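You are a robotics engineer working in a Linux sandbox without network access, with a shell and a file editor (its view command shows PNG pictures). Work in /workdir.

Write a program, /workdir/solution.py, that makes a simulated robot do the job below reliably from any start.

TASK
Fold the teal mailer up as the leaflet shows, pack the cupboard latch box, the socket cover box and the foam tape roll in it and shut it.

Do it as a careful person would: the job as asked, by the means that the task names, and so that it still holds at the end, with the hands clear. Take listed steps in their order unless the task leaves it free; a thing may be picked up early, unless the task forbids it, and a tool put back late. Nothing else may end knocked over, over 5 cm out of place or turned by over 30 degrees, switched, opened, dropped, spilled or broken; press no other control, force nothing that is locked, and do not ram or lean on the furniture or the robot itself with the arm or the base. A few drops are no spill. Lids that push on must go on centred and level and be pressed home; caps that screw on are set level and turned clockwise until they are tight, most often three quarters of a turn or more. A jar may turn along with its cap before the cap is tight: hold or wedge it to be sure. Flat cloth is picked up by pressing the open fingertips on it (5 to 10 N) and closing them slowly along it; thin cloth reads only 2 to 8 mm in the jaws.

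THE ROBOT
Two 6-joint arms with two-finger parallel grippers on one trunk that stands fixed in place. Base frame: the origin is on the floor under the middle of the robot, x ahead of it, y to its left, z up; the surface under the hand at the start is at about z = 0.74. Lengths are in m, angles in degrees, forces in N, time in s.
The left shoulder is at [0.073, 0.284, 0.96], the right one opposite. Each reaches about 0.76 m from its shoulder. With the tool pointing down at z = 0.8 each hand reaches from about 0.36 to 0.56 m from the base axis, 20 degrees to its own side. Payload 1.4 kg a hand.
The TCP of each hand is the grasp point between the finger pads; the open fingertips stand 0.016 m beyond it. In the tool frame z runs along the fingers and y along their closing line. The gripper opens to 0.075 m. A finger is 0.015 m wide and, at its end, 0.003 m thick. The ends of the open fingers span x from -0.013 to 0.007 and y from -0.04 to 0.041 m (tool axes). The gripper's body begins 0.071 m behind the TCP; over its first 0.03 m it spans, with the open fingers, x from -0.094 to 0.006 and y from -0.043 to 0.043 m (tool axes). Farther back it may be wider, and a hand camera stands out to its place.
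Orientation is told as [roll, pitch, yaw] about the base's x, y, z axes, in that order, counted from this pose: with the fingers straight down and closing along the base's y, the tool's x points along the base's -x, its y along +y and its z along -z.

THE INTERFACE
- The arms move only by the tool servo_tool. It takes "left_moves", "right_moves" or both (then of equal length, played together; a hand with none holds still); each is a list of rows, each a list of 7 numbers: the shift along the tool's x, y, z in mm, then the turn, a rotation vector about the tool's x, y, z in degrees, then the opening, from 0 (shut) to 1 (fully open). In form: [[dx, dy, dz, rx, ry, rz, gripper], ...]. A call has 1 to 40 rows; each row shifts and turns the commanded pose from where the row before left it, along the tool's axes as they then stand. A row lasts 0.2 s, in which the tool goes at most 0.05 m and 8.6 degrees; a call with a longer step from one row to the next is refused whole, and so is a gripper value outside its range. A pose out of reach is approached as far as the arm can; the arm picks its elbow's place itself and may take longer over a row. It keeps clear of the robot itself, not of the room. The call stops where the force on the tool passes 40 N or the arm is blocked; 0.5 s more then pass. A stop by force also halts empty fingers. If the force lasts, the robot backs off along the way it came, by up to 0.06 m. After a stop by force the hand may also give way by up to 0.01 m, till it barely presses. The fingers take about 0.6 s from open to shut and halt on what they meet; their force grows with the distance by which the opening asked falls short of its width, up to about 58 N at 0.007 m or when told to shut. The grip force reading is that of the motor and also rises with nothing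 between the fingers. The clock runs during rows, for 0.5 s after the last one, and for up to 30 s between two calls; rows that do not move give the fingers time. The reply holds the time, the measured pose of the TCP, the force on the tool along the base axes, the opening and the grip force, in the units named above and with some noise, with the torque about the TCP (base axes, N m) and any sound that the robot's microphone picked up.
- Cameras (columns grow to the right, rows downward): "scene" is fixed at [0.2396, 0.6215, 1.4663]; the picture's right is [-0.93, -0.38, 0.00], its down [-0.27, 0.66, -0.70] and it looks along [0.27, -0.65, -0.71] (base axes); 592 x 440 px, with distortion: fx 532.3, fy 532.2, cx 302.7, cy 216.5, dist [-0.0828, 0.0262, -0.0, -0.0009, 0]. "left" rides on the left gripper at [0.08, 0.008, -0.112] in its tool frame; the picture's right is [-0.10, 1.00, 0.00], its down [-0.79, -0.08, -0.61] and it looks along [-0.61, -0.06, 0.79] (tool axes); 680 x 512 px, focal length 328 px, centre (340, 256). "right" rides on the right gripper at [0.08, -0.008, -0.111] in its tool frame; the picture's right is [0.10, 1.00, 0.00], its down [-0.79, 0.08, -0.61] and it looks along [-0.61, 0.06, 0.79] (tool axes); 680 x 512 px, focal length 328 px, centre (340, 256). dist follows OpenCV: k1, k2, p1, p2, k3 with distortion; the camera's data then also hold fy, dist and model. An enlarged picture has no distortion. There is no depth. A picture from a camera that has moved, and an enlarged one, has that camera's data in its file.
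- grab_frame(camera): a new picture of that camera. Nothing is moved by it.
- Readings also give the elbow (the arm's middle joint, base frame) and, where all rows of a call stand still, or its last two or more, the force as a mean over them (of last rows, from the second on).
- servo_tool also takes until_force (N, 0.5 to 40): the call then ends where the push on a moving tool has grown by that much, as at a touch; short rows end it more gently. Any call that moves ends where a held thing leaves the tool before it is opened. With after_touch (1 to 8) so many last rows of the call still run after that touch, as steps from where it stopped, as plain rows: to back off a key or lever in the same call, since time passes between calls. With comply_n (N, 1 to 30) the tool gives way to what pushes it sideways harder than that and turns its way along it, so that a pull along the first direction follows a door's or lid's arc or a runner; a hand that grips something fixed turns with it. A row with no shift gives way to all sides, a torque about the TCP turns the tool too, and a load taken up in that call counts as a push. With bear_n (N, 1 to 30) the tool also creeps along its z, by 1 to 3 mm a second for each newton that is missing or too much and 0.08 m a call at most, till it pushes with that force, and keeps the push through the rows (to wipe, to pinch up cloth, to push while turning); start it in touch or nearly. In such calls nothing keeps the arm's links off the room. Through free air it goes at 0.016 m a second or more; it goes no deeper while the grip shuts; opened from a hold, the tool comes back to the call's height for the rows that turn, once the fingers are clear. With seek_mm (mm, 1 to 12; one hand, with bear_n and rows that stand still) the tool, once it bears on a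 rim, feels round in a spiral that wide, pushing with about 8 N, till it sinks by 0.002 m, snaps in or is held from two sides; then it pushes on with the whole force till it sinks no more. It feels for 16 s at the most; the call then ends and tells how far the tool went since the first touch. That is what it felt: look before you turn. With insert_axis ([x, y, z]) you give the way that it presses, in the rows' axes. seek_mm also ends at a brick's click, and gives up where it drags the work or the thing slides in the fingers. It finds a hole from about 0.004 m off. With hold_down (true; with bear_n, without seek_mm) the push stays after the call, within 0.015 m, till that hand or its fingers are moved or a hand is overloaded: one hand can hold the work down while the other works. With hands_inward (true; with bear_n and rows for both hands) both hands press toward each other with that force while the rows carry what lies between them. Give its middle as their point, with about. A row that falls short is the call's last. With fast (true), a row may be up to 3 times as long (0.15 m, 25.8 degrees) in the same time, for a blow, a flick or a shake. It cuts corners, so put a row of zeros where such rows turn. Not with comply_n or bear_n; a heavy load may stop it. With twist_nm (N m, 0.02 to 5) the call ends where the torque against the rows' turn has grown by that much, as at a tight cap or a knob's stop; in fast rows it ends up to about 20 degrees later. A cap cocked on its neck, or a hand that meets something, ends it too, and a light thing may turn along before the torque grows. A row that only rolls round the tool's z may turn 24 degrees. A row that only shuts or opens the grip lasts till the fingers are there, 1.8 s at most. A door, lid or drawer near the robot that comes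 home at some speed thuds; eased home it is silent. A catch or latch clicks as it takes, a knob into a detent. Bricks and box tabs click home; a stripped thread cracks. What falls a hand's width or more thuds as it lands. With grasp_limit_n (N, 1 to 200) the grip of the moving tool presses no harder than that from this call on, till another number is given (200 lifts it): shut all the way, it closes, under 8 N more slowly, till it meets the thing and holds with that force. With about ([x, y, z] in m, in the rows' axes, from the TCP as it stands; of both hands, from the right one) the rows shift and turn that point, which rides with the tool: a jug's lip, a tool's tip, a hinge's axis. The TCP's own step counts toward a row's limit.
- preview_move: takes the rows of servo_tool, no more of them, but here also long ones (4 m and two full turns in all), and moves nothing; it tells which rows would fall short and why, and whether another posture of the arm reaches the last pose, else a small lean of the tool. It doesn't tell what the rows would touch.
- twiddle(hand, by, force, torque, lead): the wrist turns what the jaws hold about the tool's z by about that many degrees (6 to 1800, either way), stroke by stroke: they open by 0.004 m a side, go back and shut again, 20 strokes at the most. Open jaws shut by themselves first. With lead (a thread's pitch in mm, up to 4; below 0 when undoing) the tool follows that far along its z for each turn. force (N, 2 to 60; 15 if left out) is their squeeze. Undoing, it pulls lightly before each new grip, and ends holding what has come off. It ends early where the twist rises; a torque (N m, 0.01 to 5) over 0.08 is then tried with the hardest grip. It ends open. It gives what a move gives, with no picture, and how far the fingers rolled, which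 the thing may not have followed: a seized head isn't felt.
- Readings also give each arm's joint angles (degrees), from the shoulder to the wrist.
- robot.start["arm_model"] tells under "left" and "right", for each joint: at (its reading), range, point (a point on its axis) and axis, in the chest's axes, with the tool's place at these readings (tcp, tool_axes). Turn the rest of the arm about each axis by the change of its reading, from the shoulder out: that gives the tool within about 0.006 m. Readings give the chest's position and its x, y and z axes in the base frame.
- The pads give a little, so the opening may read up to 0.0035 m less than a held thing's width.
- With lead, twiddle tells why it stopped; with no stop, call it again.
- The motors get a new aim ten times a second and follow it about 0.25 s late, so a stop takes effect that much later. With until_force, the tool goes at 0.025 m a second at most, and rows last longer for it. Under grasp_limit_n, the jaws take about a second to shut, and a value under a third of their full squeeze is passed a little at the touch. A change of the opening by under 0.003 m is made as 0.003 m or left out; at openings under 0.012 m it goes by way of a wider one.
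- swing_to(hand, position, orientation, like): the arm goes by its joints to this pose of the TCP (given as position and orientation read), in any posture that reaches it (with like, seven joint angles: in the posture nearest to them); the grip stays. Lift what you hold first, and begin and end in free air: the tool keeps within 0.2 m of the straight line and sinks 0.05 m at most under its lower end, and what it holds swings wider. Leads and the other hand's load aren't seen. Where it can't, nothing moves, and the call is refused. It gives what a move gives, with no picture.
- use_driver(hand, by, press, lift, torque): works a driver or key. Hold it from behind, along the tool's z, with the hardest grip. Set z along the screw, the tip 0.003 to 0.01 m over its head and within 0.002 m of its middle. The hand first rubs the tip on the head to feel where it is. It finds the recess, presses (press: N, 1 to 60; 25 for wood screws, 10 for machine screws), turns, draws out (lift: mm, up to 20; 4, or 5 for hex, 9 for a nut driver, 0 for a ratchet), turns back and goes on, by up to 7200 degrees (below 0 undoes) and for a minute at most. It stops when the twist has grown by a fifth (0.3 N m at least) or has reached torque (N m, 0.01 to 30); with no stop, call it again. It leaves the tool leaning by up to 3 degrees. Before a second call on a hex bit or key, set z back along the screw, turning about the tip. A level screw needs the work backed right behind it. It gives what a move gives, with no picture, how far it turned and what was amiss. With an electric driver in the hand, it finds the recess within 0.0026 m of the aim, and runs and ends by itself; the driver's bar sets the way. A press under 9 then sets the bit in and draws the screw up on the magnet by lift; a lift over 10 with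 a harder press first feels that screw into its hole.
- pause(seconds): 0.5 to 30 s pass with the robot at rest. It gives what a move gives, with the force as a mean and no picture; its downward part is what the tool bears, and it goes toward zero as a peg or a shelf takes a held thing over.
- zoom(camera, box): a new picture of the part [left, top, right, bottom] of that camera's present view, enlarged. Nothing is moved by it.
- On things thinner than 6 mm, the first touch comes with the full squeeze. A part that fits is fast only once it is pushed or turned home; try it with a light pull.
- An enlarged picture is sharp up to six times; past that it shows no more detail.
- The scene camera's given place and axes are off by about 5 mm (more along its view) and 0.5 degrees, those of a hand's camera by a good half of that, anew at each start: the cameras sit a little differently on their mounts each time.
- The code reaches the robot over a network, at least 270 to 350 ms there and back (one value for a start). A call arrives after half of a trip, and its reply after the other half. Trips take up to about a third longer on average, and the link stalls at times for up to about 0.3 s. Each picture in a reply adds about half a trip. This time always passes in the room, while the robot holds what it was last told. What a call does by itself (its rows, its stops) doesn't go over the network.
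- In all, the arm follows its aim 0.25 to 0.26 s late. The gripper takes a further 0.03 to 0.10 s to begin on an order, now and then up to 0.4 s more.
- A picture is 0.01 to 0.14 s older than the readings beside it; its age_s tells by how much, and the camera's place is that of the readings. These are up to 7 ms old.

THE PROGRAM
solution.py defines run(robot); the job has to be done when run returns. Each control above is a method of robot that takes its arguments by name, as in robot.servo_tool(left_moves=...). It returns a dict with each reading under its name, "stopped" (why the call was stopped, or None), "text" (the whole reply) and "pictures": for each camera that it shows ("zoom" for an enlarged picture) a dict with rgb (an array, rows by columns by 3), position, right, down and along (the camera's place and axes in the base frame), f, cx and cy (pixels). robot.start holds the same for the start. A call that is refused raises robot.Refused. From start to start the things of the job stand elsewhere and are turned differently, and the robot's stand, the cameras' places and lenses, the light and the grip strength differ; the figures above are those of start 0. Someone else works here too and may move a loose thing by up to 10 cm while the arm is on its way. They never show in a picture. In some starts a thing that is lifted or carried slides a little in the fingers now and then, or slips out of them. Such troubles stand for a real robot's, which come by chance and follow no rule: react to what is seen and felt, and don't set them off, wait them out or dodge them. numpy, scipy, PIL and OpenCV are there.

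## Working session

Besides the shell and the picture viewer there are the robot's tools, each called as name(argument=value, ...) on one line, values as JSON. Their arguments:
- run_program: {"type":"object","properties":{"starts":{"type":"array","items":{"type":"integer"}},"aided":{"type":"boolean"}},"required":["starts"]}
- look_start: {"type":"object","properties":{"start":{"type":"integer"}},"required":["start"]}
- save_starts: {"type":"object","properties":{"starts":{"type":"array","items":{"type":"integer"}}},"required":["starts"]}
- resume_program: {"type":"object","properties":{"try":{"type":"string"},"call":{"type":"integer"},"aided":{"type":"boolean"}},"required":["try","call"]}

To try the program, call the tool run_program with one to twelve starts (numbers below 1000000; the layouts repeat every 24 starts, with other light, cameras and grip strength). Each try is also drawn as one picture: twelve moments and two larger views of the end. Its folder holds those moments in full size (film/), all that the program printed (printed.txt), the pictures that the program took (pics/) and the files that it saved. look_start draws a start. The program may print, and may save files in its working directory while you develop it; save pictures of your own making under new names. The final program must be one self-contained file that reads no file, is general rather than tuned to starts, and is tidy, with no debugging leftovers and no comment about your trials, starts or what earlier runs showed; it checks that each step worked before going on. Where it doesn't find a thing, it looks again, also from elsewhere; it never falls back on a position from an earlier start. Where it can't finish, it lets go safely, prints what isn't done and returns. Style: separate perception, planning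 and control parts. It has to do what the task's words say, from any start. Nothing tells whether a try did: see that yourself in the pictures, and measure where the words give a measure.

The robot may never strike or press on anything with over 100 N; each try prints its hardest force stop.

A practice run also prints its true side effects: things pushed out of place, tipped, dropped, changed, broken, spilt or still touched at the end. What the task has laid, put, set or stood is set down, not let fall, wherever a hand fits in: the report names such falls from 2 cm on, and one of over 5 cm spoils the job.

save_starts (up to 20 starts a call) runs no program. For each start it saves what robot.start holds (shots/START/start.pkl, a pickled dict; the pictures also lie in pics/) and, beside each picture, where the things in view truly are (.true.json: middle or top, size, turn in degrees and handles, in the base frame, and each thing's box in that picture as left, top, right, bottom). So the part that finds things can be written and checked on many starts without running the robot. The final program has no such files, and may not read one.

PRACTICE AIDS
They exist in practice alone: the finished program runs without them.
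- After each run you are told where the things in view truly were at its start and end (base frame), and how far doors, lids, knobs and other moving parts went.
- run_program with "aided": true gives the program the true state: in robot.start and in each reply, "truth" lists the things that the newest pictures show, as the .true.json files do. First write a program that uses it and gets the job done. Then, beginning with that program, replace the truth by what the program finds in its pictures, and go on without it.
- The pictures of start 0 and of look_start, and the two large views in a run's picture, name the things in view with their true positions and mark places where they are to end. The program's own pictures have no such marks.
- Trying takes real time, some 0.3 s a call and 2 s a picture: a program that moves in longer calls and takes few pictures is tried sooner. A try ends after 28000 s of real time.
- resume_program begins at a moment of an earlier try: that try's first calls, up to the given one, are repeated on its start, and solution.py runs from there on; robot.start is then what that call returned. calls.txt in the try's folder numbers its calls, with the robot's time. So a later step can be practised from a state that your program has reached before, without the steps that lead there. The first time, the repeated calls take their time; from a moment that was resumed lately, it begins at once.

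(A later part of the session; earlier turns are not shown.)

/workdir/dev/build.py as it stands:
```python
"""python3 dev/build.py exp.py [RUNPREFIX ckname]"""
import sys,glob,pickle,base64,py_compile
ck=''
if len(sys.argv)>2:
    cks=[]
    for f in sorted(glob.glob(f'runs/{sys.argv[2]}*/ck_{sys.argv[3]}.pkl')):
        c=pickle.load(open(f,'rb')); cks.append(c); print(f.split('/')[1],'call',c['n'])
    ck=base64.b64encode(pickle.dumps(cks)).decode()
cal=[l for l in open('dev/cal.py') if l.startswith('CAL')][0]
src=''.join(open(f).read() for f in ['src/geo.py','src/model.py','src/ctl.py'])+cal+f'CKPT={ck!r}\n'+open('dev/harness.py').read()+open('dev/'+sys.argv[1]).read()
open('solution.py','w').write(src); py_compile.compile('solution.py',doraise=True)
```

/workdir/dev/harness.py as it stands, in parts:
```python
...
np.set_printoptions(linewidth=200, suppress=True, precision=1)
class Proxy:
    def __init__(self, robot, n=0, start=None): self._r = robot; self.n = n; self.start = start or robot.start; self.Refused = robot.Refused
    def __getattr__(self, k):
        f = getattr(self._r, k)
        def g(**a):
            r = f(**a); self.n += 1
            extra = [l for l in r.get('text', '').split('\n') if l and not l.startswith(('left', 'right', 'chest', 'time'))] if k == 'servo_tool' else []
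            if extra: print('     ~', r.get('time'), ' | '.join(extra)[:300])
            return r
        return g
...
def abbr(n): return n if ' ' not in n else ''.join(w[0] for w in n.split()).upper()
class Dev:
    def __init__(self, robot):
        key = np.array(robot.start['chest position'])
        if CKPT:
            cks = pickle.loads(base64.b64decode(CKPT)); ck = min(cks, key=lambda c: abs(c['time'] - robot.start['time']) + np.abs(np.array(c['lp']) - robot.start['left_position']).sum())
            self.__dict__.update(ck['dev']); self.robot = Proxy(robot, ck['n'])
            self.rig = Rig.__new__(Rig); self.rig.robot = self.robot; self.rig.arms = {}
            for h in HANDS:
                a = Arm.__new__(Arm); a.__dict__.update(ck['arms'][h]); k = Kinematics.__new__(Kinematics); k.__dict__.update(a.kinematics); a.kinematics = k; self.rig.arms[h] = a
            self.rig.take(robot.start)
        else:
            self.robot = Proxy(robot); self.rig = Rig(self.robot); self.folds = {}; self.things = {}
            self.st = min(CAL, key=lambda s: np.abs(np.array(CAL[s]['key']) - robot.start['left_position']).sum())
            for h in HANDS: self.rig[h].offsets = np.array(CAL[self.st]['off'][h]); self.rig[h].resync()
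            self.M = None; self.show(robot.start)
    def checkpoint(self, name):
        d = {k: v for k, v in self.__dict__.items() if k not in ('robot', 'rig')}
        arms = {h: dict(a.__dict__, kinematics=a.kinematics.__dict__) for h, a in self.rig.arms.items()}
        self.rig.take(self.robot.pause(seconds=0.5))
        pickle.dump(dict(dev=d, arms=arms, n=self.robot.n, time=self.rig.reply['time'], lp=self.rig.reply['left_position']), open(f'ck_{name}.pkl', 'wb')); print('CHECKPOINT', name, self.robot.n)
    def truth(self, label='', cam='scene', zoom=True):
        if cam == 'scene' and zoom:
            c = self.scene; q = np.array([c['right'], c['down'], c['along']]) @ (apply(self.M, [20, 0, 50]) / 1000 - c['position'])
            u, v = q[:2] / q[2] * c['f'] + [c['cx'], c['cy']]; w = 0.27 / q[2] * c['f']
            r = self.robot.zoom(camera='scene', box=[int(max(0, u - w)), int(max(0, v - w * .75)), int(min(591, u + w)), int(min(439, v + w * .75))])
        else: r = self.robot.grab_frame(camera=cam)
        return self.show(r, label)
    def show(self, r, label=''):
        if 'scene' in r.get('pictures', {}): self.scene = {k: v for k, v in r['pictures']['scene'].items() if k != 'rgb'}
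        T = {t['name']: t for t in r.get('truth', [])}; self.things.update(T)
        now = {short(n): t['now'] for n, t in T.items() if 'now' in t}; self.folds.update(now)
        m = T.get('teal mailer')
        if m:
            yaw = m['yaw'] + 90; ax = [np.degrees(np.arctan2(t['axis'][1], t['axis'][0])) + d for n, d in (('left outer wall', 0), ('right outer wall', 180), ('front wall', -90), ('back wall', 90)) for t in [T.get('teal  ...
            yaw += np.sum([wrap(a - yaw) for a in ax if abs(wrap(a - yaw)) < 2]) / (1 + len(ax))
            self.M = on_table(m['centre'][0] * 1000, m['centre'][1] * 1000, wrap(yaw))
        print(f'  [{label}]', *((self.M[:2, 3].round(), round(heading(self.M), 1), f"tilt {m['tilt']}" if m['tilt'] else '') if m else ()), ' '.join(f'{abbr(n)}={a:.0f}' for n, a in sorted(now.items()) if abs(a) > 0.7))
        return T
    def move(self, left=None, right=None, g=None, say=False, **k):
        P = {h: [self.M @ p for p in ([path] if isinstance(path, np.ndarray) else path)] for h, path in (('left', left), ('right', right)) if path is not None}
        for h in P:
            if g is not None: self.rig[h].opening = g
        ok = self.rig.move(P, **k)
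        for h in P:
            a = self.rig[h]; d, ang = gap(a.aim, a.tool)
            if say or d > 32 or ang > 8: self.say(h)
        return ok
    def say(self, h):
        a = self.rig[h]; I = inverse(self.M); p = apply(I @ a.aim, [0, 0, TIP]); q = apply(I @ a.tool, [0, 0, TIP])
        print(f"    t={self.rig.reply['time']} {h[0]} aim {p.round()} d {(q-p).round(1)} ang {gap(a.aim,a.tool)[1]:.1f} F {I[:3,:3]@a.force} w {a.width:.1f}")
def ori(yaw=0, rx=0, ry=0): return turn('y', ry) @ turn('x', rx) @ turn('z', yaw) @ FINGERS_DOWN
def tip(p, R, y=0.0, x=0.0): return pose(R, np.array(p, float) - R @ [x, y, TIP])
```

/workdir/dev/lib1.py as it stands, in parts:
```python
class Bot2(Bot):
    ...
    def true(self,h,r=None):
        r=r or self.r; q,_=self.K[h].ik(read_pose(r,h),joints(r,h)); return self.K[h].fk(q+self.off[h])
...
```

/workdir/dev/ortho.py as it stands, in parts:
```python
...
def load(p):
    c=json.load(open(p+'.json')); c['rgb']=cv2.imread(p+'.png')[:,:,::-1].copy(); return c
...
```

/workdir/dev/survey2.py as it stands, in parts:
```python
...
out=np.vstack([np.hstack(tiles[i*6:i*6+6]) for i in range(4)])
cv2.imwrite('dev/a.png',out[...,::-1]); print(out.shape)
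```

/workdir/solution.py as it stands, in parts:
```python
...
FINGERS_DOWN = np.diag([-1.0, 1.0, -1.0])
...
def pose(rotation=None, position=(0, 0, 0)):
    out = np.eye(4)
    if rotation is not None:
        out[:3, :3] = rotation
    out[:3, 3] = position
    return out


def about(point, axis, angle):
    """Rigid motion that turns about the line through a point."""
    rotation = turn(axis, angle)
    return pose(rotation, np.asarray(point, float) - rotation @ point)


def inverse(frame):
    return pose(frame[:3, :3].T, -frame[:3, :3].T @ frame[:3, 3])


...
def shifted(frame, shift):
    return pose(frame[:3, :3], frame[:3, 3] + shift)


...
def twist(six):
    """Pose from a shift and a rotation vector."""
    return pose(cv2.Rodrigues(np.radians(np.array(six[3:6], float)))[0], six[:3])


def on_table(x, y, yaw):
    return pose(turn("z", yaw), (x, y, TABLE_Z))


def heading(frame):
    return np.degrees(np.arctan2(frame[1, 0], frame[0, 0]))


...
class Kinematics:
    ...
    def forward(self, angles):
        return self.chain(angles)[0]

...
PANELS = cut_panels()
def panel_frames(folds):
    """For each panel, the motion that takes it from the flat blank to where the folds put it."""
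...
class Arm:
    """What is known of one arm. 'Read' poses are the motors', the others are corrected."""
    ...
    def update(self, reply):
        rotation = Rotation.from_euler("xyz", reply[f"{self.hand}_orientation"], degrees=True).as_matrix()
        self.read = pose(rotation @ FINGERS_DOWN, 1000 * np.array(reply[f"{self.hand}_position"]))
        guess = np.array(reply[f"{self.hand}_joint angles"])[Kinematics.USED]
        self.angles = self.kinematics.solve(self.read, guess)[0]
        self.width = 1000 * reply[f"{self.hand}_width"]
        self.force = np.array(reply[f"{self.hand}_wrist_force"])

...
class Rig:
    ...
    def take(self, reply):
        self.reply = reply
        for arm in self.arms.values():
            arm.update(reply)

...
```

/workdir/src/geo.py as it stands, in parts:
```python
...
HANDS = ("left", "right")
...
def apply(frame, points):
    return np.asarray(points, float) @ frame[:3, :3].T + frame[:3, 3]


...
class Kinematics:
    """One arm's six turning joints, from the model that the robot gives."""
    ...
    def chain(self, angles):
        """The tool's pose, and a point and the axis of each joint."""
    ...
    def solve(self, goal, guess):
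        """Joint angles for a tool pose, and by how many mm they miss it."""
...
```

run_program(starts=[10], aided=true)

```text
start 10: the program ran to its end; ended at 153 s after 177 calls; force stops 0; side effects: none; picture: runs/016_start10/film.png
truly, at the start (base frame, m): teal mailer middle [0.379, -0.05, 0.741], turned -86.0 degrees; cupboard latch box middle [0.507, 0.376, 0.749], turned -176.0 degrees; teal mailer inside top [0.382, -0.049, 0.743], turned -86.0 degrees; socket cover box middle [0.301, -0.363, 0.748], turned 26.0 degrees; foam tape roll middle [0.462, -0.394, 0.748], turned 134.0 degrees; teal mailer left front ear middle [0.281, 0.057, 0.741], turned to -0.0 degrees (shut 90.0, open 0.0); teal mailer right inner wall middle [0.394, -0.258, 0.741], turned to 0.0 degrees (shut 90.0, open 0.0); teal mailer right wall top middle [0.391, -0.219, 0.741], turned to 0.0 degrees (shut 90.0, open 0.0); teal mailer front wall middle [0.289, -0.056, 0.741], turned to -0.0 degrees (shut 90.0, open 0.0); teal mailer right outer wall middle [0.388, -0.179, 0.741], turned to -0.0 degrees (shut 90.0, open 0.0); teal mailer left outer wall middle [0.369, 0.08, 0.741], turned to -0.0 degrees (shut 90.0, open 0.0); teal mailer right front ear middle [0.298, -0.17, 0.741], turned to -0.0 degrees (shut 90.0, open 0.0); teal mailer left wall top middle [0.366, 0.12, 0.741], turned to 0.0 degrees (shut 90.0, open 0.0); teal mailer left inner wall middle [0.363, 0.159, 0.741], turned to 0.0 degrees (shut 90.0, open 0.0); teal mailer right back ear middle [0.476, -0.157, 0.741], turned to 0.0 degrees (shut 90.0, open 0.0); teal mailer left back ear middle [0.459, 0.071, 0.741], turned to 0.0 degrees (shut 90.0, open 0.0)
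truly, at the end (base frame, m): teal mailer middle [0.391, -0.034, 0.742], turned -86.0 degrees; cupboard latch box middle [0.507, 0.376, 0.749], turned -176.0 degrees; teal mailer inside top [0.395, -0.033, 0.743], turned -86.0 degrees; socket cover box middle [0.301, -0.363, 0.748], turned 26.0 degrees; foam tape roll middle [0.462, -0.394, 0.748], turned 134.0 degrees; teal mailer right inner wall middle [0.405, -0.242, 0.741], turned to -0.0 degrees (shut 90.0, open 0.0); teal mailer right wall top middle [0.402, -0.203, 0.741], turned to 0.0 degrees (shut 90.0, open 0.0); teal mailer right front ear middle [0.31, -0.153, 0.742], turned to -0.0 degrees (shut 90.0, open 0.0); teal mailer right outer wall middle [0.399, -0.163, 0.741], turned to -0.0 degrees (shut 90.0, open 0.0); teal mailer left inner wall middle [0.376, 0.175, 0.742], turned to 0.0 degrees (shut 90.0, open 0.0); teal mailer left wall top middle [0.379, 0.136, 0.742], turned to 0.0 degrees (shut 90.0, open 0.0); teal mailer right back ear middle [0.487, -0.141, 0.742], turned to 0.0 degrees (shut 90.0, open 0.0); teal mailer left outer wall middle [0.382, 0.096, 0.742], turned to 0.0 degrees (shut 90.0, open 0.0); teal mailer front wall middle [0.301, -0.04, 0.742], turned to 0.0 degrees (shut 90.0, open 0.0); teal mailer left front ear middle [0.294, 0.074, 0.742], turned to 0.0 degrees (shut 90.0, open 0.0); teal mailer left back ear middle [0.472, 0.086, 0.742], turned to 0.0 degrees (shut 90.0, open 0.0)
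truly, parts that move: teal mailer left front ear turns from 90 (shut) to 0 (open) degrees: -0 at the start, -0 to -0 on the way, 0 at the end; teal mailer right inner wall turns from 90 (shut) to 0 (open) degrees: 0 at the start, 0 to 0 on the way, -0 at the end; teal mailer right wall top turns from 90 (shut) to 0 (open) degrees: 0 at the start, 0 to 0 on the way, 0 at the end; teal mailer front wall turns from 90 (shut) to 0 (open) degrees: -0 at the start, -0 to -0 on the way, 0 at the end; teal mailer right outer wall turns from 90 (shut) to 0 (open) degrees: -0 at the start, -0 to -0 on the way, -0 at the end; teal mailer left outer wall turns from 90 (shut) to 0 (open) degrees: -0 at the start, -0 to -0 on the way, 0 at the end; teal mailer right front ear turns from 90 (shut) to 0 (open) degrees: -0 at the start, -0 to -0 on the way, -0 at the end; teal mailer left wall top turns from 90 (shut) to 0 (open) degrees: 0 at the start, 0 to 0 on the way, 0 at the end
  [] [379. -50.] 4.0  
closed v 5 1
    t=10.1 r aim [43. 30. -2.] d [ 2.3 -3.3  5.3] ang 0.3 F [-2.1 -2.   0.9] w 0.0
  [] [378. -39.] 4.0  
closed v 10 -1
    t=18.6 r aim [ 37. -70.  -7.] d [ 5.4 16.3  9.3] ang 3.0 F [2.6 2.8 3. ] w 0.0
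  [] [378. -59.] 4.5  
closed v 20 1
    t=27.2 r aim [ 44.  30. -17.] d [  0.9 -16.2  19.4] ang 2.4 F [-1.5 -4.1  6.3] w 0.0
  [] [379. -38.] 4.5  
rx25 8 -1
    t=36.3 r aim [ 36. -70.  -5.] d [ 4.4 13.1  8.4] ang 2.8 F [1.8 2.5 0.5] w 0.0
  [] [378. -58.] 4.7  
rx25 8 1
    t=44.8 r aim [44. 30. -5.] d [ 2.  -2.5  9.1] ang 0.7 F [-2.2 -1.6  4. ] w 0.0
  [] [379. -29.] 4.0  
ry-25 8 -1
    t=54.1 r aim [ 37. -70.  -5.] d [11.3 17.2 10.9] ang 4.2 F [1.9 2.7 1.5] w 0.0
  [] [385. -46.] 4.5  
ry-25 8 1
    t=62.5 r aim [44. 30. -5.] d [ 7.  -9.5 10.8] ang 2.3 F [-1.2 -2.8  3. ] w 0.0
  [] [393. -21.] 4.0  
   IK short right 68 [29. 75. 28. 83. 83. 29.]
   IK short right 56 [29. 77. 28. 82. 83. 29.]
   IK short right 44 [29. 80. 28. 82. 83. 29.]
   IK short right 41 [29. 80. 28. 82. 83. 29.]
   IK short right 38 [29. 81. 28. 81. 83. 29.]
   IK short right 35 [29. 82. 28. 81. 83. 29.]
   IK short right 37 [29. 82. 28. 82. 83. 28.]
   IK short right 12 [28. 92.  7. 88. 83. 28.]
   IK short right 5 [28. 97.  2. 88. 83. 27.]
   IK short right 9 [27. 95.  2. 88. 83. 27.]
   IK short right 19 [27. 87. 16. 88. 83. 26.]
ry+15 8 -1
    t=72.0 r aim [ 37. -70.  -5.] d [ 0.9 11.9 10. ] ang 2.1 F [3.5 3.2 2.7] w 0.0
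   IK short right 17 [25. 75. 27. 88. 84. 24.]
  [] [392. -41.] 4.0  
single10 8 1
    t=81.0 r aim [46. 59.  0.] d [ 2.8 -6.   8.7] ang 0.9 F [ 3.3 -0.   1.4] w 60.5
  [] [391. -23.] 3.5  
rx55 8 -1
    t=90.6 r aim [ 37. -70.  -5.] d [0.4 6.9 9.8] ang 2.2 F [0.8 1.5 0.8] w 0.0
  [] [391. -34.] 4.0
```

```bash
cd /workdir; cat > dev/t.py <<'E'
exec(open('src/geo.py').read())
import pickle,re
np.set_printoptions(linewidth=200,suppress=True,precision=0)
model,log=pickle.load(open('runs/016_start10/prev.pkl','rb'))
start=pickle.load(open('shots/10/start.pkl','rb'))
K={h:Kinematics(start,h) for h in HANDS}
for l in log[:3]+log[85:87]: print(l[3][:260])
T,p,a=K['right'].chain(np.array([0,0,90,90,90,0.])); print(p,T[:3,3],K['right'].limits)
def pts(k,q):
    T,p,a=k.chain(q)
    seg=lambda A,B,n:[A+(B-A)*u for u in np.linspace(0,1,n)]
    d={'upper':seg(p[1],p[2],8),'fore':seg(p[2],p[3],8),'wrist':seg(p[3],p[5],4),'j5':[p[4]],'motor':seg(p[5],apply(T,[-44,0,-95]),3),
     'body':apply(T,[[x,y,-86] for x in(-75,-44,-13) for y in(-28,28)]),'finger':apply(T,[[0,0,10],[-10,0,-15],[-20,0,-45],[-45,0,-50]]),'cam':apply(T,[[80,0,-111],[40,0,-111]])}
    return {n:np.array(v) for n,v in d.items()}
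D=[];B=[]
for ql,qr,P,text in log:
    m=re.search(r'\(row (\d+): the arm would meet (the other arm|the robot)',text)
    first=re.search(r'short: rows? (\d+)',text)
    if not m or int(m[1])<3 or first[1]!=m[1]: continue
    q=qr
    for T in P[1:int(m[1])+1]: q0=q; q,e=K['right'].solve(T,q)
    if e>1: continue
    q=(q+q0)/2; R=pts(K['right'],q); L=pts(K['left'],ql)
    if 'other' in m[2]:
        o=sorted((np.linalg.norm(R[a][:,None]-L[b][None],axis=2).min().round(),a,b) for a in R for b in L); D.append((q,ql)); print('arm',[(int(x),a,b) for x,a,b in o[:3]])
    else:
        B.append(q); print('body',{n:v[v[:,0].argmin()].round().astype(int).tolist() for n,v in R.items() if n in('wrist','motor','body','cam','j5')})
pickle.dump((D,B),open('dev/selfcol.pkl','wb'))
E
python3 dev/t.py | cut -c1-260 | awk 'NR<14 || NR%2==0'
```

```text
every row is in reach
right hand would fall short: row 1, 2, 36, 37, 38, 39 (row 1: joint 6 at its end (1 is at the shoulder); short by 0.002 m and 3.0 degrees; no clear posture reaches the last pose from here; it does with the tool turned by [17.0, -23.0, -9.0] degrees about the b
right hand would fall short: row 22, 23, 24, 25, 26, 27, 28, 29, 30, 31, 32, 33, 34, 35, 36, 37, 38, 39 (row 22: the arm would meet the other arm; short by 0.009 m and 0.0 degrees; no clear posture reaches the last pose from here; it does with the tool turned 
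right hand would fall short: row 30, 31, 32, 33, 34, 35, 36, 37, 38, 39 (row 30: the arm would meet the robot's body; short by 0.009 m and 0.0 degrees; another posture of the arm reaches the last pose)
right hand would fall short: row 20, 21, 22, 23, 24, 25, 26, 27, 28, 29, 30, 31, 32, 33, 34, 35, 36, 37, 38, 39 (row 20: the arm would meet the robot's body; short by 0.006 m and 0.0 degrees; no clear posture reaches the last pose from here)
[[  60. -300.  919.]
 [  80. -300.  960.]
 [  80. -300. 1224.]
 [ 325. -300. 1284.]
 [ 365. -300. 1210.]
 [ 325. -300. 1175.]] [ 281. -300. 1044.] [[-148.  173.]
 [ -88.  118.]
 [   2.  175.]
 [ -88.   88.]
 [-118.  118.]]
arm [(33, 'cam', 'wrist'), (40, 'cam', 'motor'), (59, 'cam', 'j5')]
arm [(38, 'body', 'body'), (50, 'finger', 'body'), (64, 'body', 'motor')]
arm [(54, 'body', 'body'), (64, 'body', 'cam'), (94, 'body', 'motor')]
arm [(52, 'body', 'body'), (69, 'body', 'finger'), (72, 'j5', 'body')]
arm [(58, 'finger', 'body'), (65, 'body', 'wrist'), (71, 'body', 'body')]
arm [(18, 'body', 'body'), (36, 'finger', 'finger'), (43, 'body', 'motor')]
arm [(76, 'body', 'body'), (95, 'body', 'motor'), (95, 'body', 'wrist')]
arm [(69, 'finger', 'body'), (85, 'body', 'j5'), (89, 'body', 'body')]
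arm [(54, 'body', 'body'), (77, 'finger', 'body'), (85, 'motor', 'body')]
arm [(20, 'body', 'finger'), (40, 'body', 'body'), (53, 'cam', 'finger')]
arm [(31, 'body', 'body'), (34, 'body', 'finger'), (48, 'motor', 'body')]
arm [(31, 'finger', 'body'), (62, 'body', 'wrist'), (62, 'finger', 'motor')]
arm [(14, 'body', 'body'), (48, 'body', 'motor'), (50, 'motor', 'body')]
arm [(22, 'finger', 'body'), (39, 'body', 'body'), (49, 'finger', 'motor')]
arm [(29, 'body', 'finger'), (37, 'body', 'body'), (52, 'motor', 'body')]
arm [(11, 'motor', 'body'), (13, 'finger', 'finger'), (19, 'body', 'body')]
arm [(15, 'finger', 'finger'), (22, 'finger', 'body'), (30, 'body', 'body')]
arm [(51, 'body', 'body'), (70, 'body', 'finger'), (79, 'motor', 'body')]
arm [(24, 'finger', 'motor'), (25, 'finger', 'body'), (29, 'finger', 'finger')]
arm [(15, 'finger', 'finger'), (18, 'body', 'body'), (20, 'body', 'motor')]
arm [(23, 'cam', 'body'), (33, 'cam', 'finger'), (40, 'cam', 'motor')]
arm [(38, 'body', 'body'), (53, 'body', 'finger'), (62, 'motor', 'body')]
arm [(37, 'finger', 'body'), (38, 'body', 'body'), (57, 'body', 'j5')]
body {'wrist': [228, -141, 964], 'j5': [289, -84, 956], 'motor': [289, -74, 904], 'body': [280, -14, 893], 'cam': [187, -19, 855]}
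body {'wrist': [183, -150, 1039], 'j5': [222, -101, 983], 'motor': [204, -118, 937], 'body': [169, -109, 887], 'cam': [134, -202, 875]}
body {'wrist': [160, -273, 1099], 'j5': [231, -255, 1057], 'motor': [217, -261, 1006], 'body': [207, -247, 947], 'cam': [137, -316, 927]}
body {'wrist': [190, -200, 1118], 'j5': [223, -175, 1045], 'motor': [195, -202, 1009], 'body': [162, -224, 962], 'cam': [79, -170, 974]}
body {'wrist': [31, -9, 1073], 'j5': [29, 6, 990], 'motor': [53, -39, 974], 'body': [46, -34, 913], 'cam': [88, -116, 992]}
body {'wrist': [138, -175, 1101], 'j5': [172, -120, 1048], 'motor': [176, -153, 1006], 'body': [174, -157, 945], 'cam': [122, -242, 937]}
body {'wrist': [122, -200, 1092], 'j5': [160, -138, 1050], 'motor': [150, -150, 999], 'body': [124, -142, 944], 'cam': [115, -237, 916]}
body {'wrist': [172, -160, 973], 'j5': [224, -96, 956], 'motor': [217, -89, 904], 'body': [190, -58, 858], 'cam': [171, -135, 796]}
body {'wrist': [211, -391, 937], 'j5': [230, -440, 945], 'motor': [211, -391, 937], 'body': [191, -371, 883], 'cam': [96, -351, 907]}
body {'wrist': [117, -127, 1038], 'j5': [135, -72, 977], 'motor': [144, -107, 939], 'body': [143, -83, 882], 'cam': [175, -188, 933]}
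body {'wrist': [94, 75, 1075], 'j5': [97, 110, 999], 'motor': [111, 67, 971], 'body': [103, 36, 918], 'cam': [99, -57, 955]}
body {'wrist': [126, 36, 1106], 'j5': [134, 80, 1035], 'motor': [132, 43, 997], 'body': [101, 63, 948], 'cam': [165, -35, 978]}
body {'wrist': [172, -124, 1021], 'j5': [195, -89, 948], 'motor': [188, -131, 916], 'body': [178, -116, 857], 'cam': [200, -216, 922]}
body {'wrist': [25, -114, 1079], 'j5': [12, -46, 1032], 'motor': [39, -64, 989], 'body': [41, -9, 963], 'cam': [52, -124, 929]}
body {'wrist': [110, -245, 1119], 'j5': [147, -204, 1056], 'motor': [123, -223, 1013], 'body': [86, -198, 971], 'cam': [165, -290, 977]}
body {'wrist': [133, -243, 1079], 'j5': [193, -196, 1044], 'motor': [190, -210, 992], 'body': [186, -186, 936], 'cam': [114, -245, 899]}
body {'wrist': [192, -319, 1083], 'j5': [230, -325, 1008], 'motor': [193, -303, 977], 'body': [154, -282, 935], 'cam': [99, -221, 992]}
```

```bash
cd /workdir; cat > dev/t.py <<'E'
exec(open('src/geo.py').read())
import pickle
from scipy.optimize import minimize,differential_evolution
np.set_printoptions(linewidth=200,suppress=True,precision=0)
D,B=pickle.load(open('dev/selfcol.pkl','rb'))
start=pickle.load(open('shots/10/start.pkl','rb'))
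K={h:Kinematics(start,h) for h in HANDS}
def pts(k,q):
    T,p,a=k.chain(q)
    seg=lambda A,B,n:[A+(B-A)*u for u in np.linspace(0,1,n)]
    d={'fore':seg(p[2],p[3],12),'wrist':seg(p[3],p[5],6),'hand':seg(p[5],apply(T,[-44,0,-70]),6),'fing':seg(apply(T,[-44,0,-70]),T[:3,3],6),'cam':seg(apply(T,[80,0,-111]),apply(T,[0,0,-111]),4)}
    return {n:np.array(v) for n,v in d.items()}
rows=[]
for q,ql in D:
    R=pts(K['right'],q); L=pts(K['left'],ql)
    dd={}
    for a in R:
        for b in L:
            k='-'.join(sorted((a,b))); dd[k]=min(dd.get(k,999),np.linalg.norm(R[a][:,None]-L[b][None],axis=2).min())
    rows.append(dd)
ks=list(rows[0]); A=np.array([[r[k] for k in ks] for r in rows])
for k,c in zip(ks,A.T): print(k,np.sort(c)[:14])
E
python3 dev/t.py
```

```text
fore-fore [142. 143. 148. 150. 152. 152. 152. 152. 153. 154. 154. 155. 155. 157.]
fore-wrist [113. 125. 128. 133. 138. 138. 139. 139. 140. 141. 141. 141. 142. 144.]
fore-hand [113. 122. 125. 132. 137. 137. 140. 143. 144. 144. 144. 144. 145. 147.]
fing-fore [124. 127. 132. 137. 139. 140. 153. 154. 157. 161. 163. 165. 166. 167.]
cam-fore [ 61.  74.  77.  89. 100. 150. 161. 163. 163. 164. 165. 174. 176. 176.]
wrist-wrist [ 89.  91.  93. 102. 106. 107. 108. 108. 109. 109. 111. 111. 112. 112.]
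hand-wrist [59. 67. 69. 71. 76. 77. 78. 86. 87. 88. 88. 88. 90. 91.]
fing-wrist [51. 52. 67. 69. 70. 76. 77. 79. 81. 86. 87. 88. 88. 92.]
cam-wrist [ 32.  36.  55.  59.  60.  66.  76. 101. 105. 106. 106. 107. 113. 114.]
hand-hand [24. 39. 45. 52. 55. 60. 65. 71. 71. 73. 74. 76. 76. 76.]
fing-hand [ 6. 17. 20. 27. 39. 40. 47. 50. 51. 53. 58. 60. 67. 70.]
cam-hand [28. 39. 40. 53. 53. 62. 71. 76. 80. 84. 86. 89. 89. 92.]
fing-fing [ 6. 11. 13. 17. 25. 36. 39. 39. 43. 47. 50. 51. 59. 60.]
cam-fing [28. 39. 50. 63. 69. 71. 76. 80. 80. 82. 82. 84. 89. 89.]
cam-cam [ 25.  54.  94. 100. 104. 108. 109. 113. 123. 124. 127. 129. 131. 132.]
```

```bash
cd /workdir; cat > dev/mock.py <<'E'
"""offline check: python3 dev/mock.py [RUNPREFIX ckname] ; runs solution.py with a kinematic robot"""
import sys,pickle,json,os,glob,numpy as np,cv2
G={'MOCK':True}; exec(open('solution.py').read(),G); globals().update({k:v for k,v in G.items() if not k.startswith('__')})
def hand_points(w):
    P=[]
    for s in(1,-1):
        for z in (16,11,4,-5,-15,-27,-39,-51,-63):
            d=16-z
            for x in np.linspace(6,-7-d*1.05,max(2,int(d/10)+2)):
                P+=[[x,s*w/2,z],[x,s*(w/2+3+d*.38),z]]
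    P+=[[x,y,z] for x in np.linspace(-94,6,8) for y in np.linspace(-45,45,7) for z in(-71,-101)]
    P+=[[-44+33*np.cos(a),33*np.sin(a),z] for a in np.linspace(0,6.28,10) for z in(-120,-145,-170)]
    P+=[[x,y,z] for x in(65,100) for y in(-24,24) for z in(-100,-140)]+[[x,0,-115] for x in(10,30,50)]
    return np.array(P,float)
def skel(k,q):
    T,p,a=k.chain(q); return np.vstack([np.linspace(p[2],p[3],10),np.linspace(p[3],p[5],5)])
def panel_dist(P,folds):
    out={}
    for n,F in panel_frames(folds).items():
        Q=apply(inverse(F),P); poly=np.array(PANELS[n][3],np.float32)
        near=np.where(np.abs(Q[:,2]-1.5)<25)[0]
        if len(near):
            e=np.array([max(0,-cv2.pointPolygonTest(poly,(float(x),float(y)),True)) for x,y in Q[near,:2]]); out[n]=np.hypot(e,np.maximum(0,np.abs(Q[near,2]-1.5)-1.5)).min()
    return out
class Mock:
    class Refused(Exception): pass
    def __init__(s,st,ck):
        s.start=pickle.load(open(f'shots/{st}/start.pkl','rb')); s.start['truth']=json.load(open(f'shots/{st}/pics/000_scene.true.json'))
        s.K={h:Kinematics(s.start,h) for h in HANDS}; A={h:Arm(s.start,h) for h in HANDS}; s.T={h:A[h].read for h in HANDS}; s.q={h:A[h].angles for h in HANDS}; s.w={h:75 for h in HANDS}; s.t=0; s.shots=[]
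        if ck:
            for h in HANDS: a=ck['arms'][h]; s.T[h]=a['command']; s.q[h]=a['posture']; s.w[h]=a['opening']
            s.t=ck['time']; s.start=s.reply()
    def reply(s):
        r={'stopped':None,'text':'','time':round(s.t,1),'chest position':[0,0,.96],'pictures':{}}
        for h in HANDS:
            r[h+'_position']=s.T[h][:3,3]/1000; r[h+'_orientation']=Rotation.from_matrix(s.T[h][:3,:3]@FINGERS_DOWN).as_euler('xyz',degrees=True); r[h+'_joint angles']=np.insert(s.q[h],2,0); r[h+'_width']=s.w[h]/1000; r[h+'_wrist_force']=[0,0,0]
        return r
    def pause(s,**k): return s.reply()
    zoom=grab_frame=pause
    def servo_tool(s,left_moves=None,right_moves=None,**k):
        R={h:m for h,m in(('left',left_moves),('right',right_moves)) if m}; n=len(next(iter(R.values()))); d=G['DEV'][0]; st={}
        def low(k,v): st[k]=min(st.get(k,1e9),v)
        for i in range(n):
            for h,m in R.items():
                if np.linalg.norm(m[i][:3])>50 or np.linalg.norm(m[i][3:6])>8.6: print('   !!! ROW TOO LONG',h,i)
                s.T[h]=s.T[h]@twist(m[i]); s.q[h],_=s.K[h].solve(s.T[h],s.q[h]); s.w[h]=m[i][6]*75
            Q={h:s.q[h]+d.rig[h].offsets for h in HANDS}; P={h:apply(s.K[h].forward(Q[h]),hand_points(s.w[h])) for h in HANDS}
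            low('arms',np.linalg.norm(skel(s.K['left'],Q['left'])[:,None]-skel(s.K['right'],Q['right']),axis=2).min()); low('hands',np.linalg.norm(P['left'][:,None]-P['right'],axis=2).min())
            for h in R:
                m=np.minimum(s.q[h]-s.K[h].limits[:,0],s.K[h].limits[:,1]-s.q[h]); low(f'{h[0]}J{m.argmin()+1}',m.min()); low(h[0]+'elbow',s.q[h][2]); low(h[0]+'xmin',P[h][P[h][:,2]>820][:,0].min() if (P[h][:,2]>820).any() else 999)
                low(h[0]+'bodyz',P[h][np.abs(hand_points(s.w[h])[:,2]-16)>30][:,2].min()-740)
        lim={'arms':170,'hands':25,'elbow':25,'xmin':185,'bodyz':8}
        bad={k:round(v) for k,v in st.items() if v<lim.get(k,lim.get(k[1:],6))}
        s.t+=n*.2+.8
        if bad: print(f'   ?? t={s.t:.0f}',bad)
        return s.reply()
    def snap(s,d,label):
        P={h:apply(inverse(d.M)@s.K[h].forward(s.q[h]+d.rig[h].offsets),hand_points(s.w[h])) for h in HANDS}
        print('  snap',label,{h[0]:{abbr(n):round(v) for n,v in panel_dist(P[h],d.folds).items() if v<12} for h in HANDS}); s.shots.append((label,dict(d.folds),P))
ck=None; st=10
if len(sys.argv)>2:
    f=sorted(glob.glob(f'runs/{sys.argv[1]}*/ck_{sys.argv[2]}.pkl'))[0]; ck=pickle.load(open(f,'rb')); st=ck['dev']['st']
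elif len(sys.argv)>1: st=int(sys.argv[1])
m=Mock(st,ck); G['SNAP']=m.snap; os.chdir('/tmp'); G['run'](m); os.chdir('/workdir')
tiles=[]
for label,folds,P in m.shots[-8:]:
    im=np.full((230,900,3),255,np.uint8)
    for k,(u,v) in enumerate((([1,0,0],[0,0,-1]),([0,-1,0],[0,0,-1]),([0,-1,0],[-1,0,0]))):
        f=lambda Q:np.int32(np.c_[Q@u,Q@v]*.7+[150+300*k,210 if k<2 else 125])
        for n,F in panel_frames(folds).items(): cv2.polylines(im,[f(apply(F,np.c_[PANELS[n][3],np.full(len(PANELS[n][3]),1.5)]))],True,(120,120,0),1)
        for h,c in(('left',(0,0,220)),('right',(220,0,0))):
            for p in f(P[h]): cv2.circle(im,tuple(map(int,p)),1,c,-1)
    cv2.putText(im,label,(3,14),0,.5,(0,0,0)); tiles.append(im)
if tiles:
    tiles+=[tiles[0]*0]*(len(tiles)%2); cv2.imwrite('dev/a.png',np.vstack([np.hstack(tiles[i:i+2]) for i in range(0,len(tiles),2)]))
E
python3 - <<'E'
s=open('/workdir/dev/harness.py').read()
s=s.replace("class Proxy:","MOCK = globals().get('MOCK', False); DEV = []\nclass Proxy:")
s=s.replace("        key = np.array(robot.start['chest position'])\n","        DEV.append(self)\n")
s=s.replace("""    def truth(self, label='', cam='scene', zoom=True):
""","""    def truth(self, label='', cam='scene', zoom=True, M=None, **folds):
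        self.folds.update({k.replace('_', ' '): v for k, v in folds.items()})
        if MOCK:
            if M is not None: self.M = M
            return SNAP(self, label)
""")
s=s.replace("            if say or d > 32 or ang > 8: self.say(h)","            if (say or d > 32 or ang > 8) and not MOCK: self.say(h)")
s=s.replace("if extra: print","extra = [l for l in extra if not l.startswith('stops so far')]\n            if extra: print")
open('/workdir/dev/harness.py','w').write(s)
E
cat > dev/e1.py <<'E'
def arc(c, r, a0, a1, n=None):
    """points (u, z): u measured outward from the hinge"""
    n = n or max(2, int(abs(a1-a0)/8)+1)
    return [(r*np.cos(a), 1.5+r*np.sin(a)) for a in np.radians(np.linspace(a0, a1, n))]
def run(robot):
    d=Dev(robot); rig=d.rig
    rig.move({'left':pose(ori(),[330,330,950]),'right':pose(ori(),[330,-250,950])})
    c=d.M[:3,3].copy(); dy=90-heading(d.M)
    rig['left'].opening=rig['right'].opening=0
    Pin=tip(c+[0,10,0],ori(0,-30,-20))
    p=apply(d.M,[-138,-90,0]); R=ori(0,10,-15); p1=apply(d.M,[-129,-90,0])
    rig.move({'left':[shifted(Pin,[0,0,100]),shifted(Pin,[0,0,12])],'right':[tip(p+[0,0,100],R),tip(p+[0,0,12],R)]})
    rig.move({'left':shifted(Pin,[0,0,-8]),'right':tip(p+[0,0,-4],R)},step=8)
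    path=[tip(apply(about(c+[0,10,0],'z',a),p1)+[0,0,-4],R) for a in np.linspace(0,dy+4,12)]
    rig.move({'right':path},step=12,rest=2); d.say('right'); d.say('left')
    rig.move({'right':[shifted(path[-1],[0,-15,0]),shifted(path[-1],[-30,-60,100])],'left':[shifted(Pin,[0,0,-8]),shifted(Pin,[0,0,40])]})
    d.truth('turned',M=on_table(c[0],c[1],90))
    d.checkpoint('placed')
    # front wall: right lifts, left holds
    H=ori(-90,-15,25)
    d.move(left=[tip([20,20,60],H),tip([20,20,15],H)],g=0)
    d.move(left=tip([20,20,-22],H),step=10,say=True)
    g=22; R=ori(-90,0,-35); F=lambda x,z,R=R: tip([x,20,z],R,y=-g/2)
    d.move(right=[F(-138,60),F(-138,15)],g=g)
    d.move(right=[F(-136,-6),F(-104,-6)],step=6,say=True)
    d.move(right=F(-104,28),step=8,say=True); d.truth('lifted',front=25)
    d.move(right=F(-135,28),step=10); d.truth('released')
    d.checkpoint('fl')
    R2=ori(-90,0,-55)
    d.move(right=[F(-135,6,R2),F(-112,6,R2)],step=10); d.truth('under')
    a0=5
    for a in (40,60,80,95,105):
        d.move(right=[F(-54-u,z,R2) for u,z in arc(0,58,a0,a)],step=10,say=True); d.truth(f'arc {a}',front=a); a0=a
    d.move(right=F(-110,60,R2),step=10); d.truth('off')
    rig.take(d.robot.pause(seconds=20)); d.truth('later')
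    d.checkpoint('front')
E
python3 dev/build.py e1.py; python3 dev/mock.py
```

```text
Traceback (most recent call last):
  File "/workdir/dev/mock.py", line 64, in <module>
    m=Mock(st,ck); G['SNAP']=m.snap; os.chdir('/tmp'); G['run'](m); os.chdir('/workdir')
                                                       ~~~~~~~~^^^
  File "<string>", line 351, in run
  File "<string>", line 304, in __init__
  File "<string>", line 323, in show
TypeError: string indices must be integers, not 'str'
```

```bash
cd /workdir; sed -i "s/s.start\['truth'\]=json.load(open(f'shots\/{st}\/pics\/000_scene.true.json'))/t=json.load(open(f'shots\/{st}\/pics\/000_scene.true.json')); s.start['truth']=t if isinstance(t,list) else t['things']/" dev/mock.py; python3 dev/mock.py | grep -v '^    t='
```

```text
  [] [379. -50.] 4.0  
   ?? t=3 {'lxmin': 177}
   ?? t=6 {'rxmin': 110}
   ?? t=8 {'rxmin': 110}
   ?? t=13 {'rxmin': 119}
  snap turned {'l': {}, 'r': {}}
CHECKPOINT placed 6
   ?? t=18 {'lbodyz': -3}
  snap lifted {'l': {'base': 0, 'back': 3}, 'r': {'front': 0}}
  snap released {'l': {'base': 0, 'back': 3}, 'r': {'front': 7}}
CHECKPOINT fl 13
  snap under {'l': {'base': 0, 'back': 3}, 'r': {'front': 0}}
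  snap arc 40 {'l': {'base': 0, 'back': 3}, 'r': {'front': 0}}
  snap arc 60 {'l': {'base': 0, 'back': 3}, 'r': {'front': 0}}
  snap arc 80 {'l': {'base': 0, 'back': 3}, 'r': {'front': 0}}
  snap arc 95 {'l': {'base': 0, 'back': 3}, 'r': {'front': 0}}
  snap arc 105 {'l': {'base': 0, 'back': 3}, 'r': {'front': 0}}
  snap off {'l': {'base': 0, 'back': 3}, 'r': {}}
  snap later {'l': {'base': 0, 'back': 3}, 'r': {}}
CHECKPOINT front 22
```

View /workdir/dev/a.png

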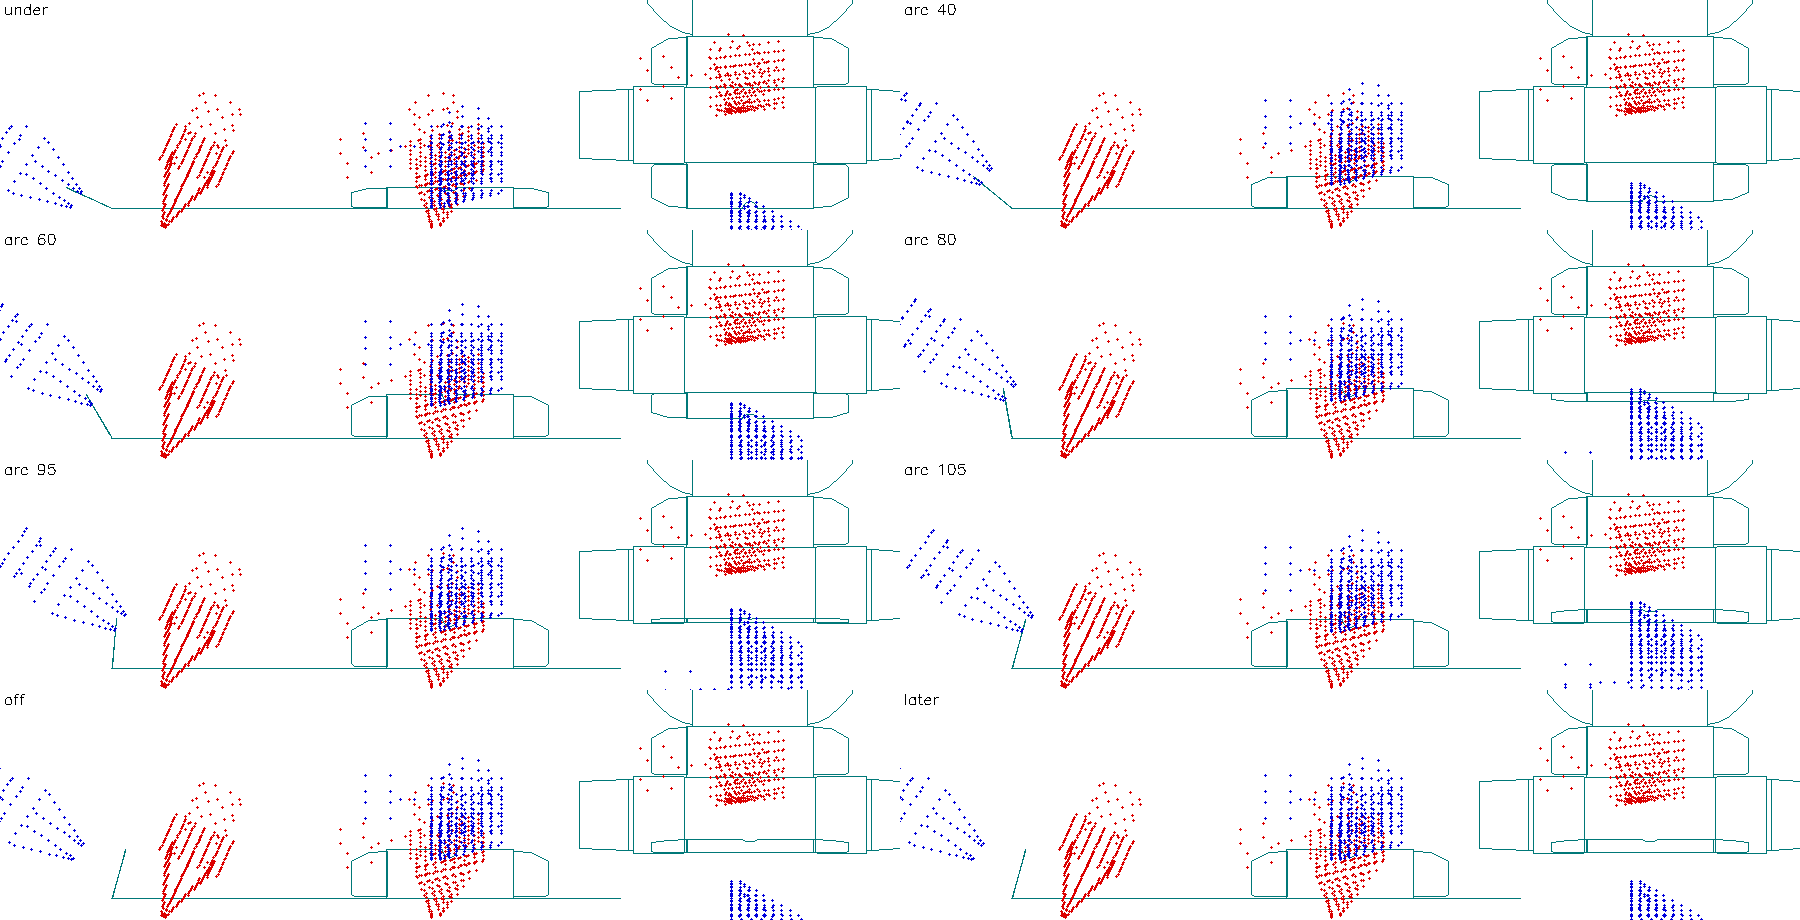

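```bash
cd /workdir; sed -i 's/R=ori(0,10,-15); p1/R=ori(80,20,-5); p1/' dev/e1.py; python3 dev/build.py e1.py; python3 dev/mock.py | grep '??\|IK\|!!'
```

```text
   ?? t=3 {'lxmin': 177}
   ?? t=6 {'rxmin': 181}
   ?? t=19 {'lbodyz': -3}
```

run_program(starts=[10], aided=true)

```text
start 10: the program ran to its end; ended at 75 s after 33 calls; force stops 1, the hardest at 40 N; side effects: kit mailer is still touched; picture: runs/017_start10/film.png
truly, at the start (base frame, m): teal mailer middle [0.379, -0.05, 0.741], turned -86.0 degrees; cupboard latch box middle [0.507, 0.376, 0.749], turned -176.0 degrees; teal mailer inside top [0.382, -0.049, 0.743], turned -86.0 degrees; socket cover box middle [0.301, -0.363, 0.748], turned 26.0 degrees; foam tape roll middle [0.462, -0.394, 0.748], turned 134.0 degrees; teal mailer left front ear middle [0.281, 0.057, 0.741], turned to -0.0 degrees (shut 90.0, open 0.0); teal mailer right inner wall middle [0.394, -0.258, 0.741], turned to 0.0 degrees (shut 90.0, open 0.0); teal mailer right wall top middle [0.391, -0.219, 0.741], turned to 0.0 degrees (shut 90.0, open 0.0); teal mailer front wall middle [0.289, -0.056, 0.741], turned to -0.0 degrees (shut 90.0, open 0.0); teal mailer right outer wall middle [0.388, -0.179, 0.741], turned to -0.0 degrees (shut 90.0, open 0.0); teal mailer left outer wall middle [0.369, 0.08, 0.741], turned to -0.0 degrees (shut 90.0, open 0.0); teal mailer right front ear middle [0.298, -0.17, 0.741], turned to -0.0 degrees (shut 90.0, open 0.0); teal mailer left wall top middle [0.366, 0.12, 0.741], turned to 0.0 degrees (shut 90.0, open 0.0); teal mailer left inner wall middle [0.363, 0.159, 0.741], turned to 0.0 degrees (shut 90.0, open 0.0); teal mailer right back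 ear middle [0.476, -0.157, 0.741], turned to 0.0 degrees (shut 90.0, open 0.0); teal mailer left back ear middle [0.459, 0.071, 0.741], turned to 0.0 degrees (shut 90.0, open 0.0)
truly, at the end (base frame, m): teal mailer middle [0.437, -0.012, 0.742], turned -35.0 degrees; cupboard latch box middle [0.507, 0.376, 0.749], turned -176.0 degrees; teal mailer inside top [0.439, -0.009, 0.743], turned -35.0 degrees; socket cover box middle [0.301, -0.363, 0.748], turned 26.0 degrees; foam tape roll middle [0.462, -0.394, 0.748], turned 134.0 degrees; teal mailer back wall middle [0.489, 0.062, 0.742], turned to 0.0 degrees (shut 90.0, open 0.0); teal mailer front wall middle [0.386, -0.086, 0.742], turned to -0.0 degrees (shut 90.0, open 0.0); teal mailer left outer wall middle [0.33, 0.062, 0.742], turned to -0.0 degrees (shut 90.0, open 0.0); teal mailer left back ear middle [0.395, 0.126, 0.742], turned to 0.1 degrees (shut 90.0, open 0.0); teal mailer left front ear middle [0.293, -0.02, 0.742], turned to 0.1 degrees (shut 90.0, open 0.0); teal mailer left wall top middle [0.298, 0.085, 0.742], turned to 0.0 degrees (shut 90.0, open 0.0); teal mailer right back ear middle [0.582, -0.004, 0.742], turned to 0.1 degrees (shut 90.0, open 0.0); teal mailer right front ear middle [0.48, -0.15, 0.742], turned to 0.0 degrees (shut 90.0, open 0.0); teal mailer right outer wall middle [0.544, -0.086, 0.742], turned to -0.0 degrees (shut 90.0, open 0.0); teal mailer lid middle [0.54, 0.135, 0.741], turned to 0.0 degrees (shut 90.0, open 0.0); teal mailer left lid wing middle [0.45, 0.197, 0.742], turned to 0.0 degrees (shut 90.0, open 0.0)
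truly, parts that move: teal mailer left front ear turns from 90 (shut) to 0 (open) degrees: -0 at the start, -0 to 0.1 on the way, 0.1 at the end; teal mailer right inner wall turns from 90 (shut) to 0 (open) degrees: 0 at the start, 0 to 0 on the way, -0 at the end; teal mailer right wall top turns from 90 (shut) to 0 (open) degrees: 0 at the start, 0 to 0 on the way, 0 at the end; teal mailer front wall turns from 90 (shut) to 0 (open) degrees: -0 at the start, -0 to -0 on the way, -0 at the end; teal mailer right outer wall turns from 90 (shut) to 0 (open) degrees: -0 at the start, -0 to -0 on the way, -0 at the end; teal mailer left outer wall turns from 90 (shut) to 0 (open) degrees: -0 at the start, -0 to -0 on the way, -0 at the end; teal mailer right front ear turns from 90 (shut) to 0 (open) degrees: -0 at the start, -0 to -0 on the way, 0 at the end; teal mailer left wall top turns from 90 (shut) to 0 (open) degrees: 0 at the start, 0 to 0 on the way, 0 at the end
  [] [379. -50.] 4.0  
    t=13.9 r aim [ 101. -120.   -4.] d [-4.2 -1.2  8.4] ang 1.4 F [-8.  -1.6  3.7] w 0.0
    t=13.9 l aim [ 1. 10. -8.] d [ 6.2 -5.7 13.8] ang 2.2 F [-0.6  1.9  3.8] w 0.0
  [turned] [436. -12.] 55.2  
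CHECKPOINT placed 7
    t=21.6 l aim [ 20.  20. -22.] d [-2.  -1.7 23.5] ang 1.3 F [-0.4  6.4  9.2] w 0.0
     ~ 28.6 stopped in row 9 (right hand): the force on the tool passed its limit at 40 N (the readings are from after the stop); the commanded pose is now the measured one
STOPPED stopped in row 9 (right hand): the force on the tool passed its limit at 40 N (the readings are from after the stop); the commanded pose is now the measured one
    t=28.6 r aim [-127.   20.    8.] d [0. 0. 0.] ang 0.0 F [ 0.8 -1.9  0.1] w 22.0
    t=30.7 r aim [-95.  20.  34.] d [-0.4  1.  -2.6] ang 0.1 F [-1.  -0.8 -2. ] w 22.0
  [lifted] [436. -13.] 55.2  
  [released] [436. -13.] 55.2  
CHECKPOINT fl 16
  [under] [437. -12.] 55.2  
    t=39.4 r aim [-92.  20.  48.] d [-0.8  1.1 -2.6] ang 0.3 F [-0.8 -2.  -4.9] w 22.0
  [arc 40] [437. -12.] 55.2  
    t=41.7 r aim [-77.  20.  61.] d [-0.3  1.7 -2.5] ang 0.2 F [-0.7  0.6 -2. ] w 22.0
  [arc 60] [437. -12.] 55.2  
    t=44.1 r aim [-58.  20.  68.] d [-0.5  0.9 -2.3] ang 0.3 F [-0.8  0.6 -0.5] w 22.0
  [arc 80] [437. -12.] 55.2  
    t=46.1 r aim [-43.  20.  68.] d [ 1.2 -0.   1.1] ang 1.0 F [-1.3  1.   1.6] w 22.0
  [arc 95] [437. -12.] 55.2  
    t=48.4 r aim [-33.  20.  67.] d [0.6 0.5 1. ] ang 0.8 F [-0.9  0.8  0.1] w 22.0
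  [arc 105] [437. -12.] 55.2  
  [off] [437. -12.] 55.2  
  [later] [437. -12.] 55.2  
CHECKPOINT front 33
```

```bash
cd /workdir; python3 - <<'E'
s=open('dev/e1.py').read()
s=s.replace("p=apply(d.M,[-138,-90,0]); R=ori(80,20,-5); p1=apply(d.M,[-129,-90,0])","p=apply(d.M,[-66,-180,0]); R=ori(0,5,-28); p1=apply(d.M,[-58,-180,0])")
s=s.replace("shifted(Pin,[0,0,-8])","shifted(Pin,[0,0,-6])").replace("tip(p+[0,0,-4],R)","tip(p+[0,0,-2],R)").replace("p1)+[0,0,-4]","p1)+[0,0,-2]")
s=s.replace("    d.move(right=[F(-136,-6),F(-104,-6)],step=6,say=True)\n","""    for x in (-136,-126,-116,-104): d.move(right=F(x,-6),step=6,say=True); print(rig['right'].angles)\n""")
open('dev/e1.py','w').write(s)
E
python3 dev/build.py e1.py; python3 dev/mock.py | grep '??\|IK\|!!'
```

```text
   ?? t=3 {'lxmin': 177}
   ?? t=6 {'rxmin': 163}
   ?? t=8 {'rxmin': 163}
   ?? t=16 {'rxmin': 171}
   ?? t=21 {'lbodyz': -3}
```

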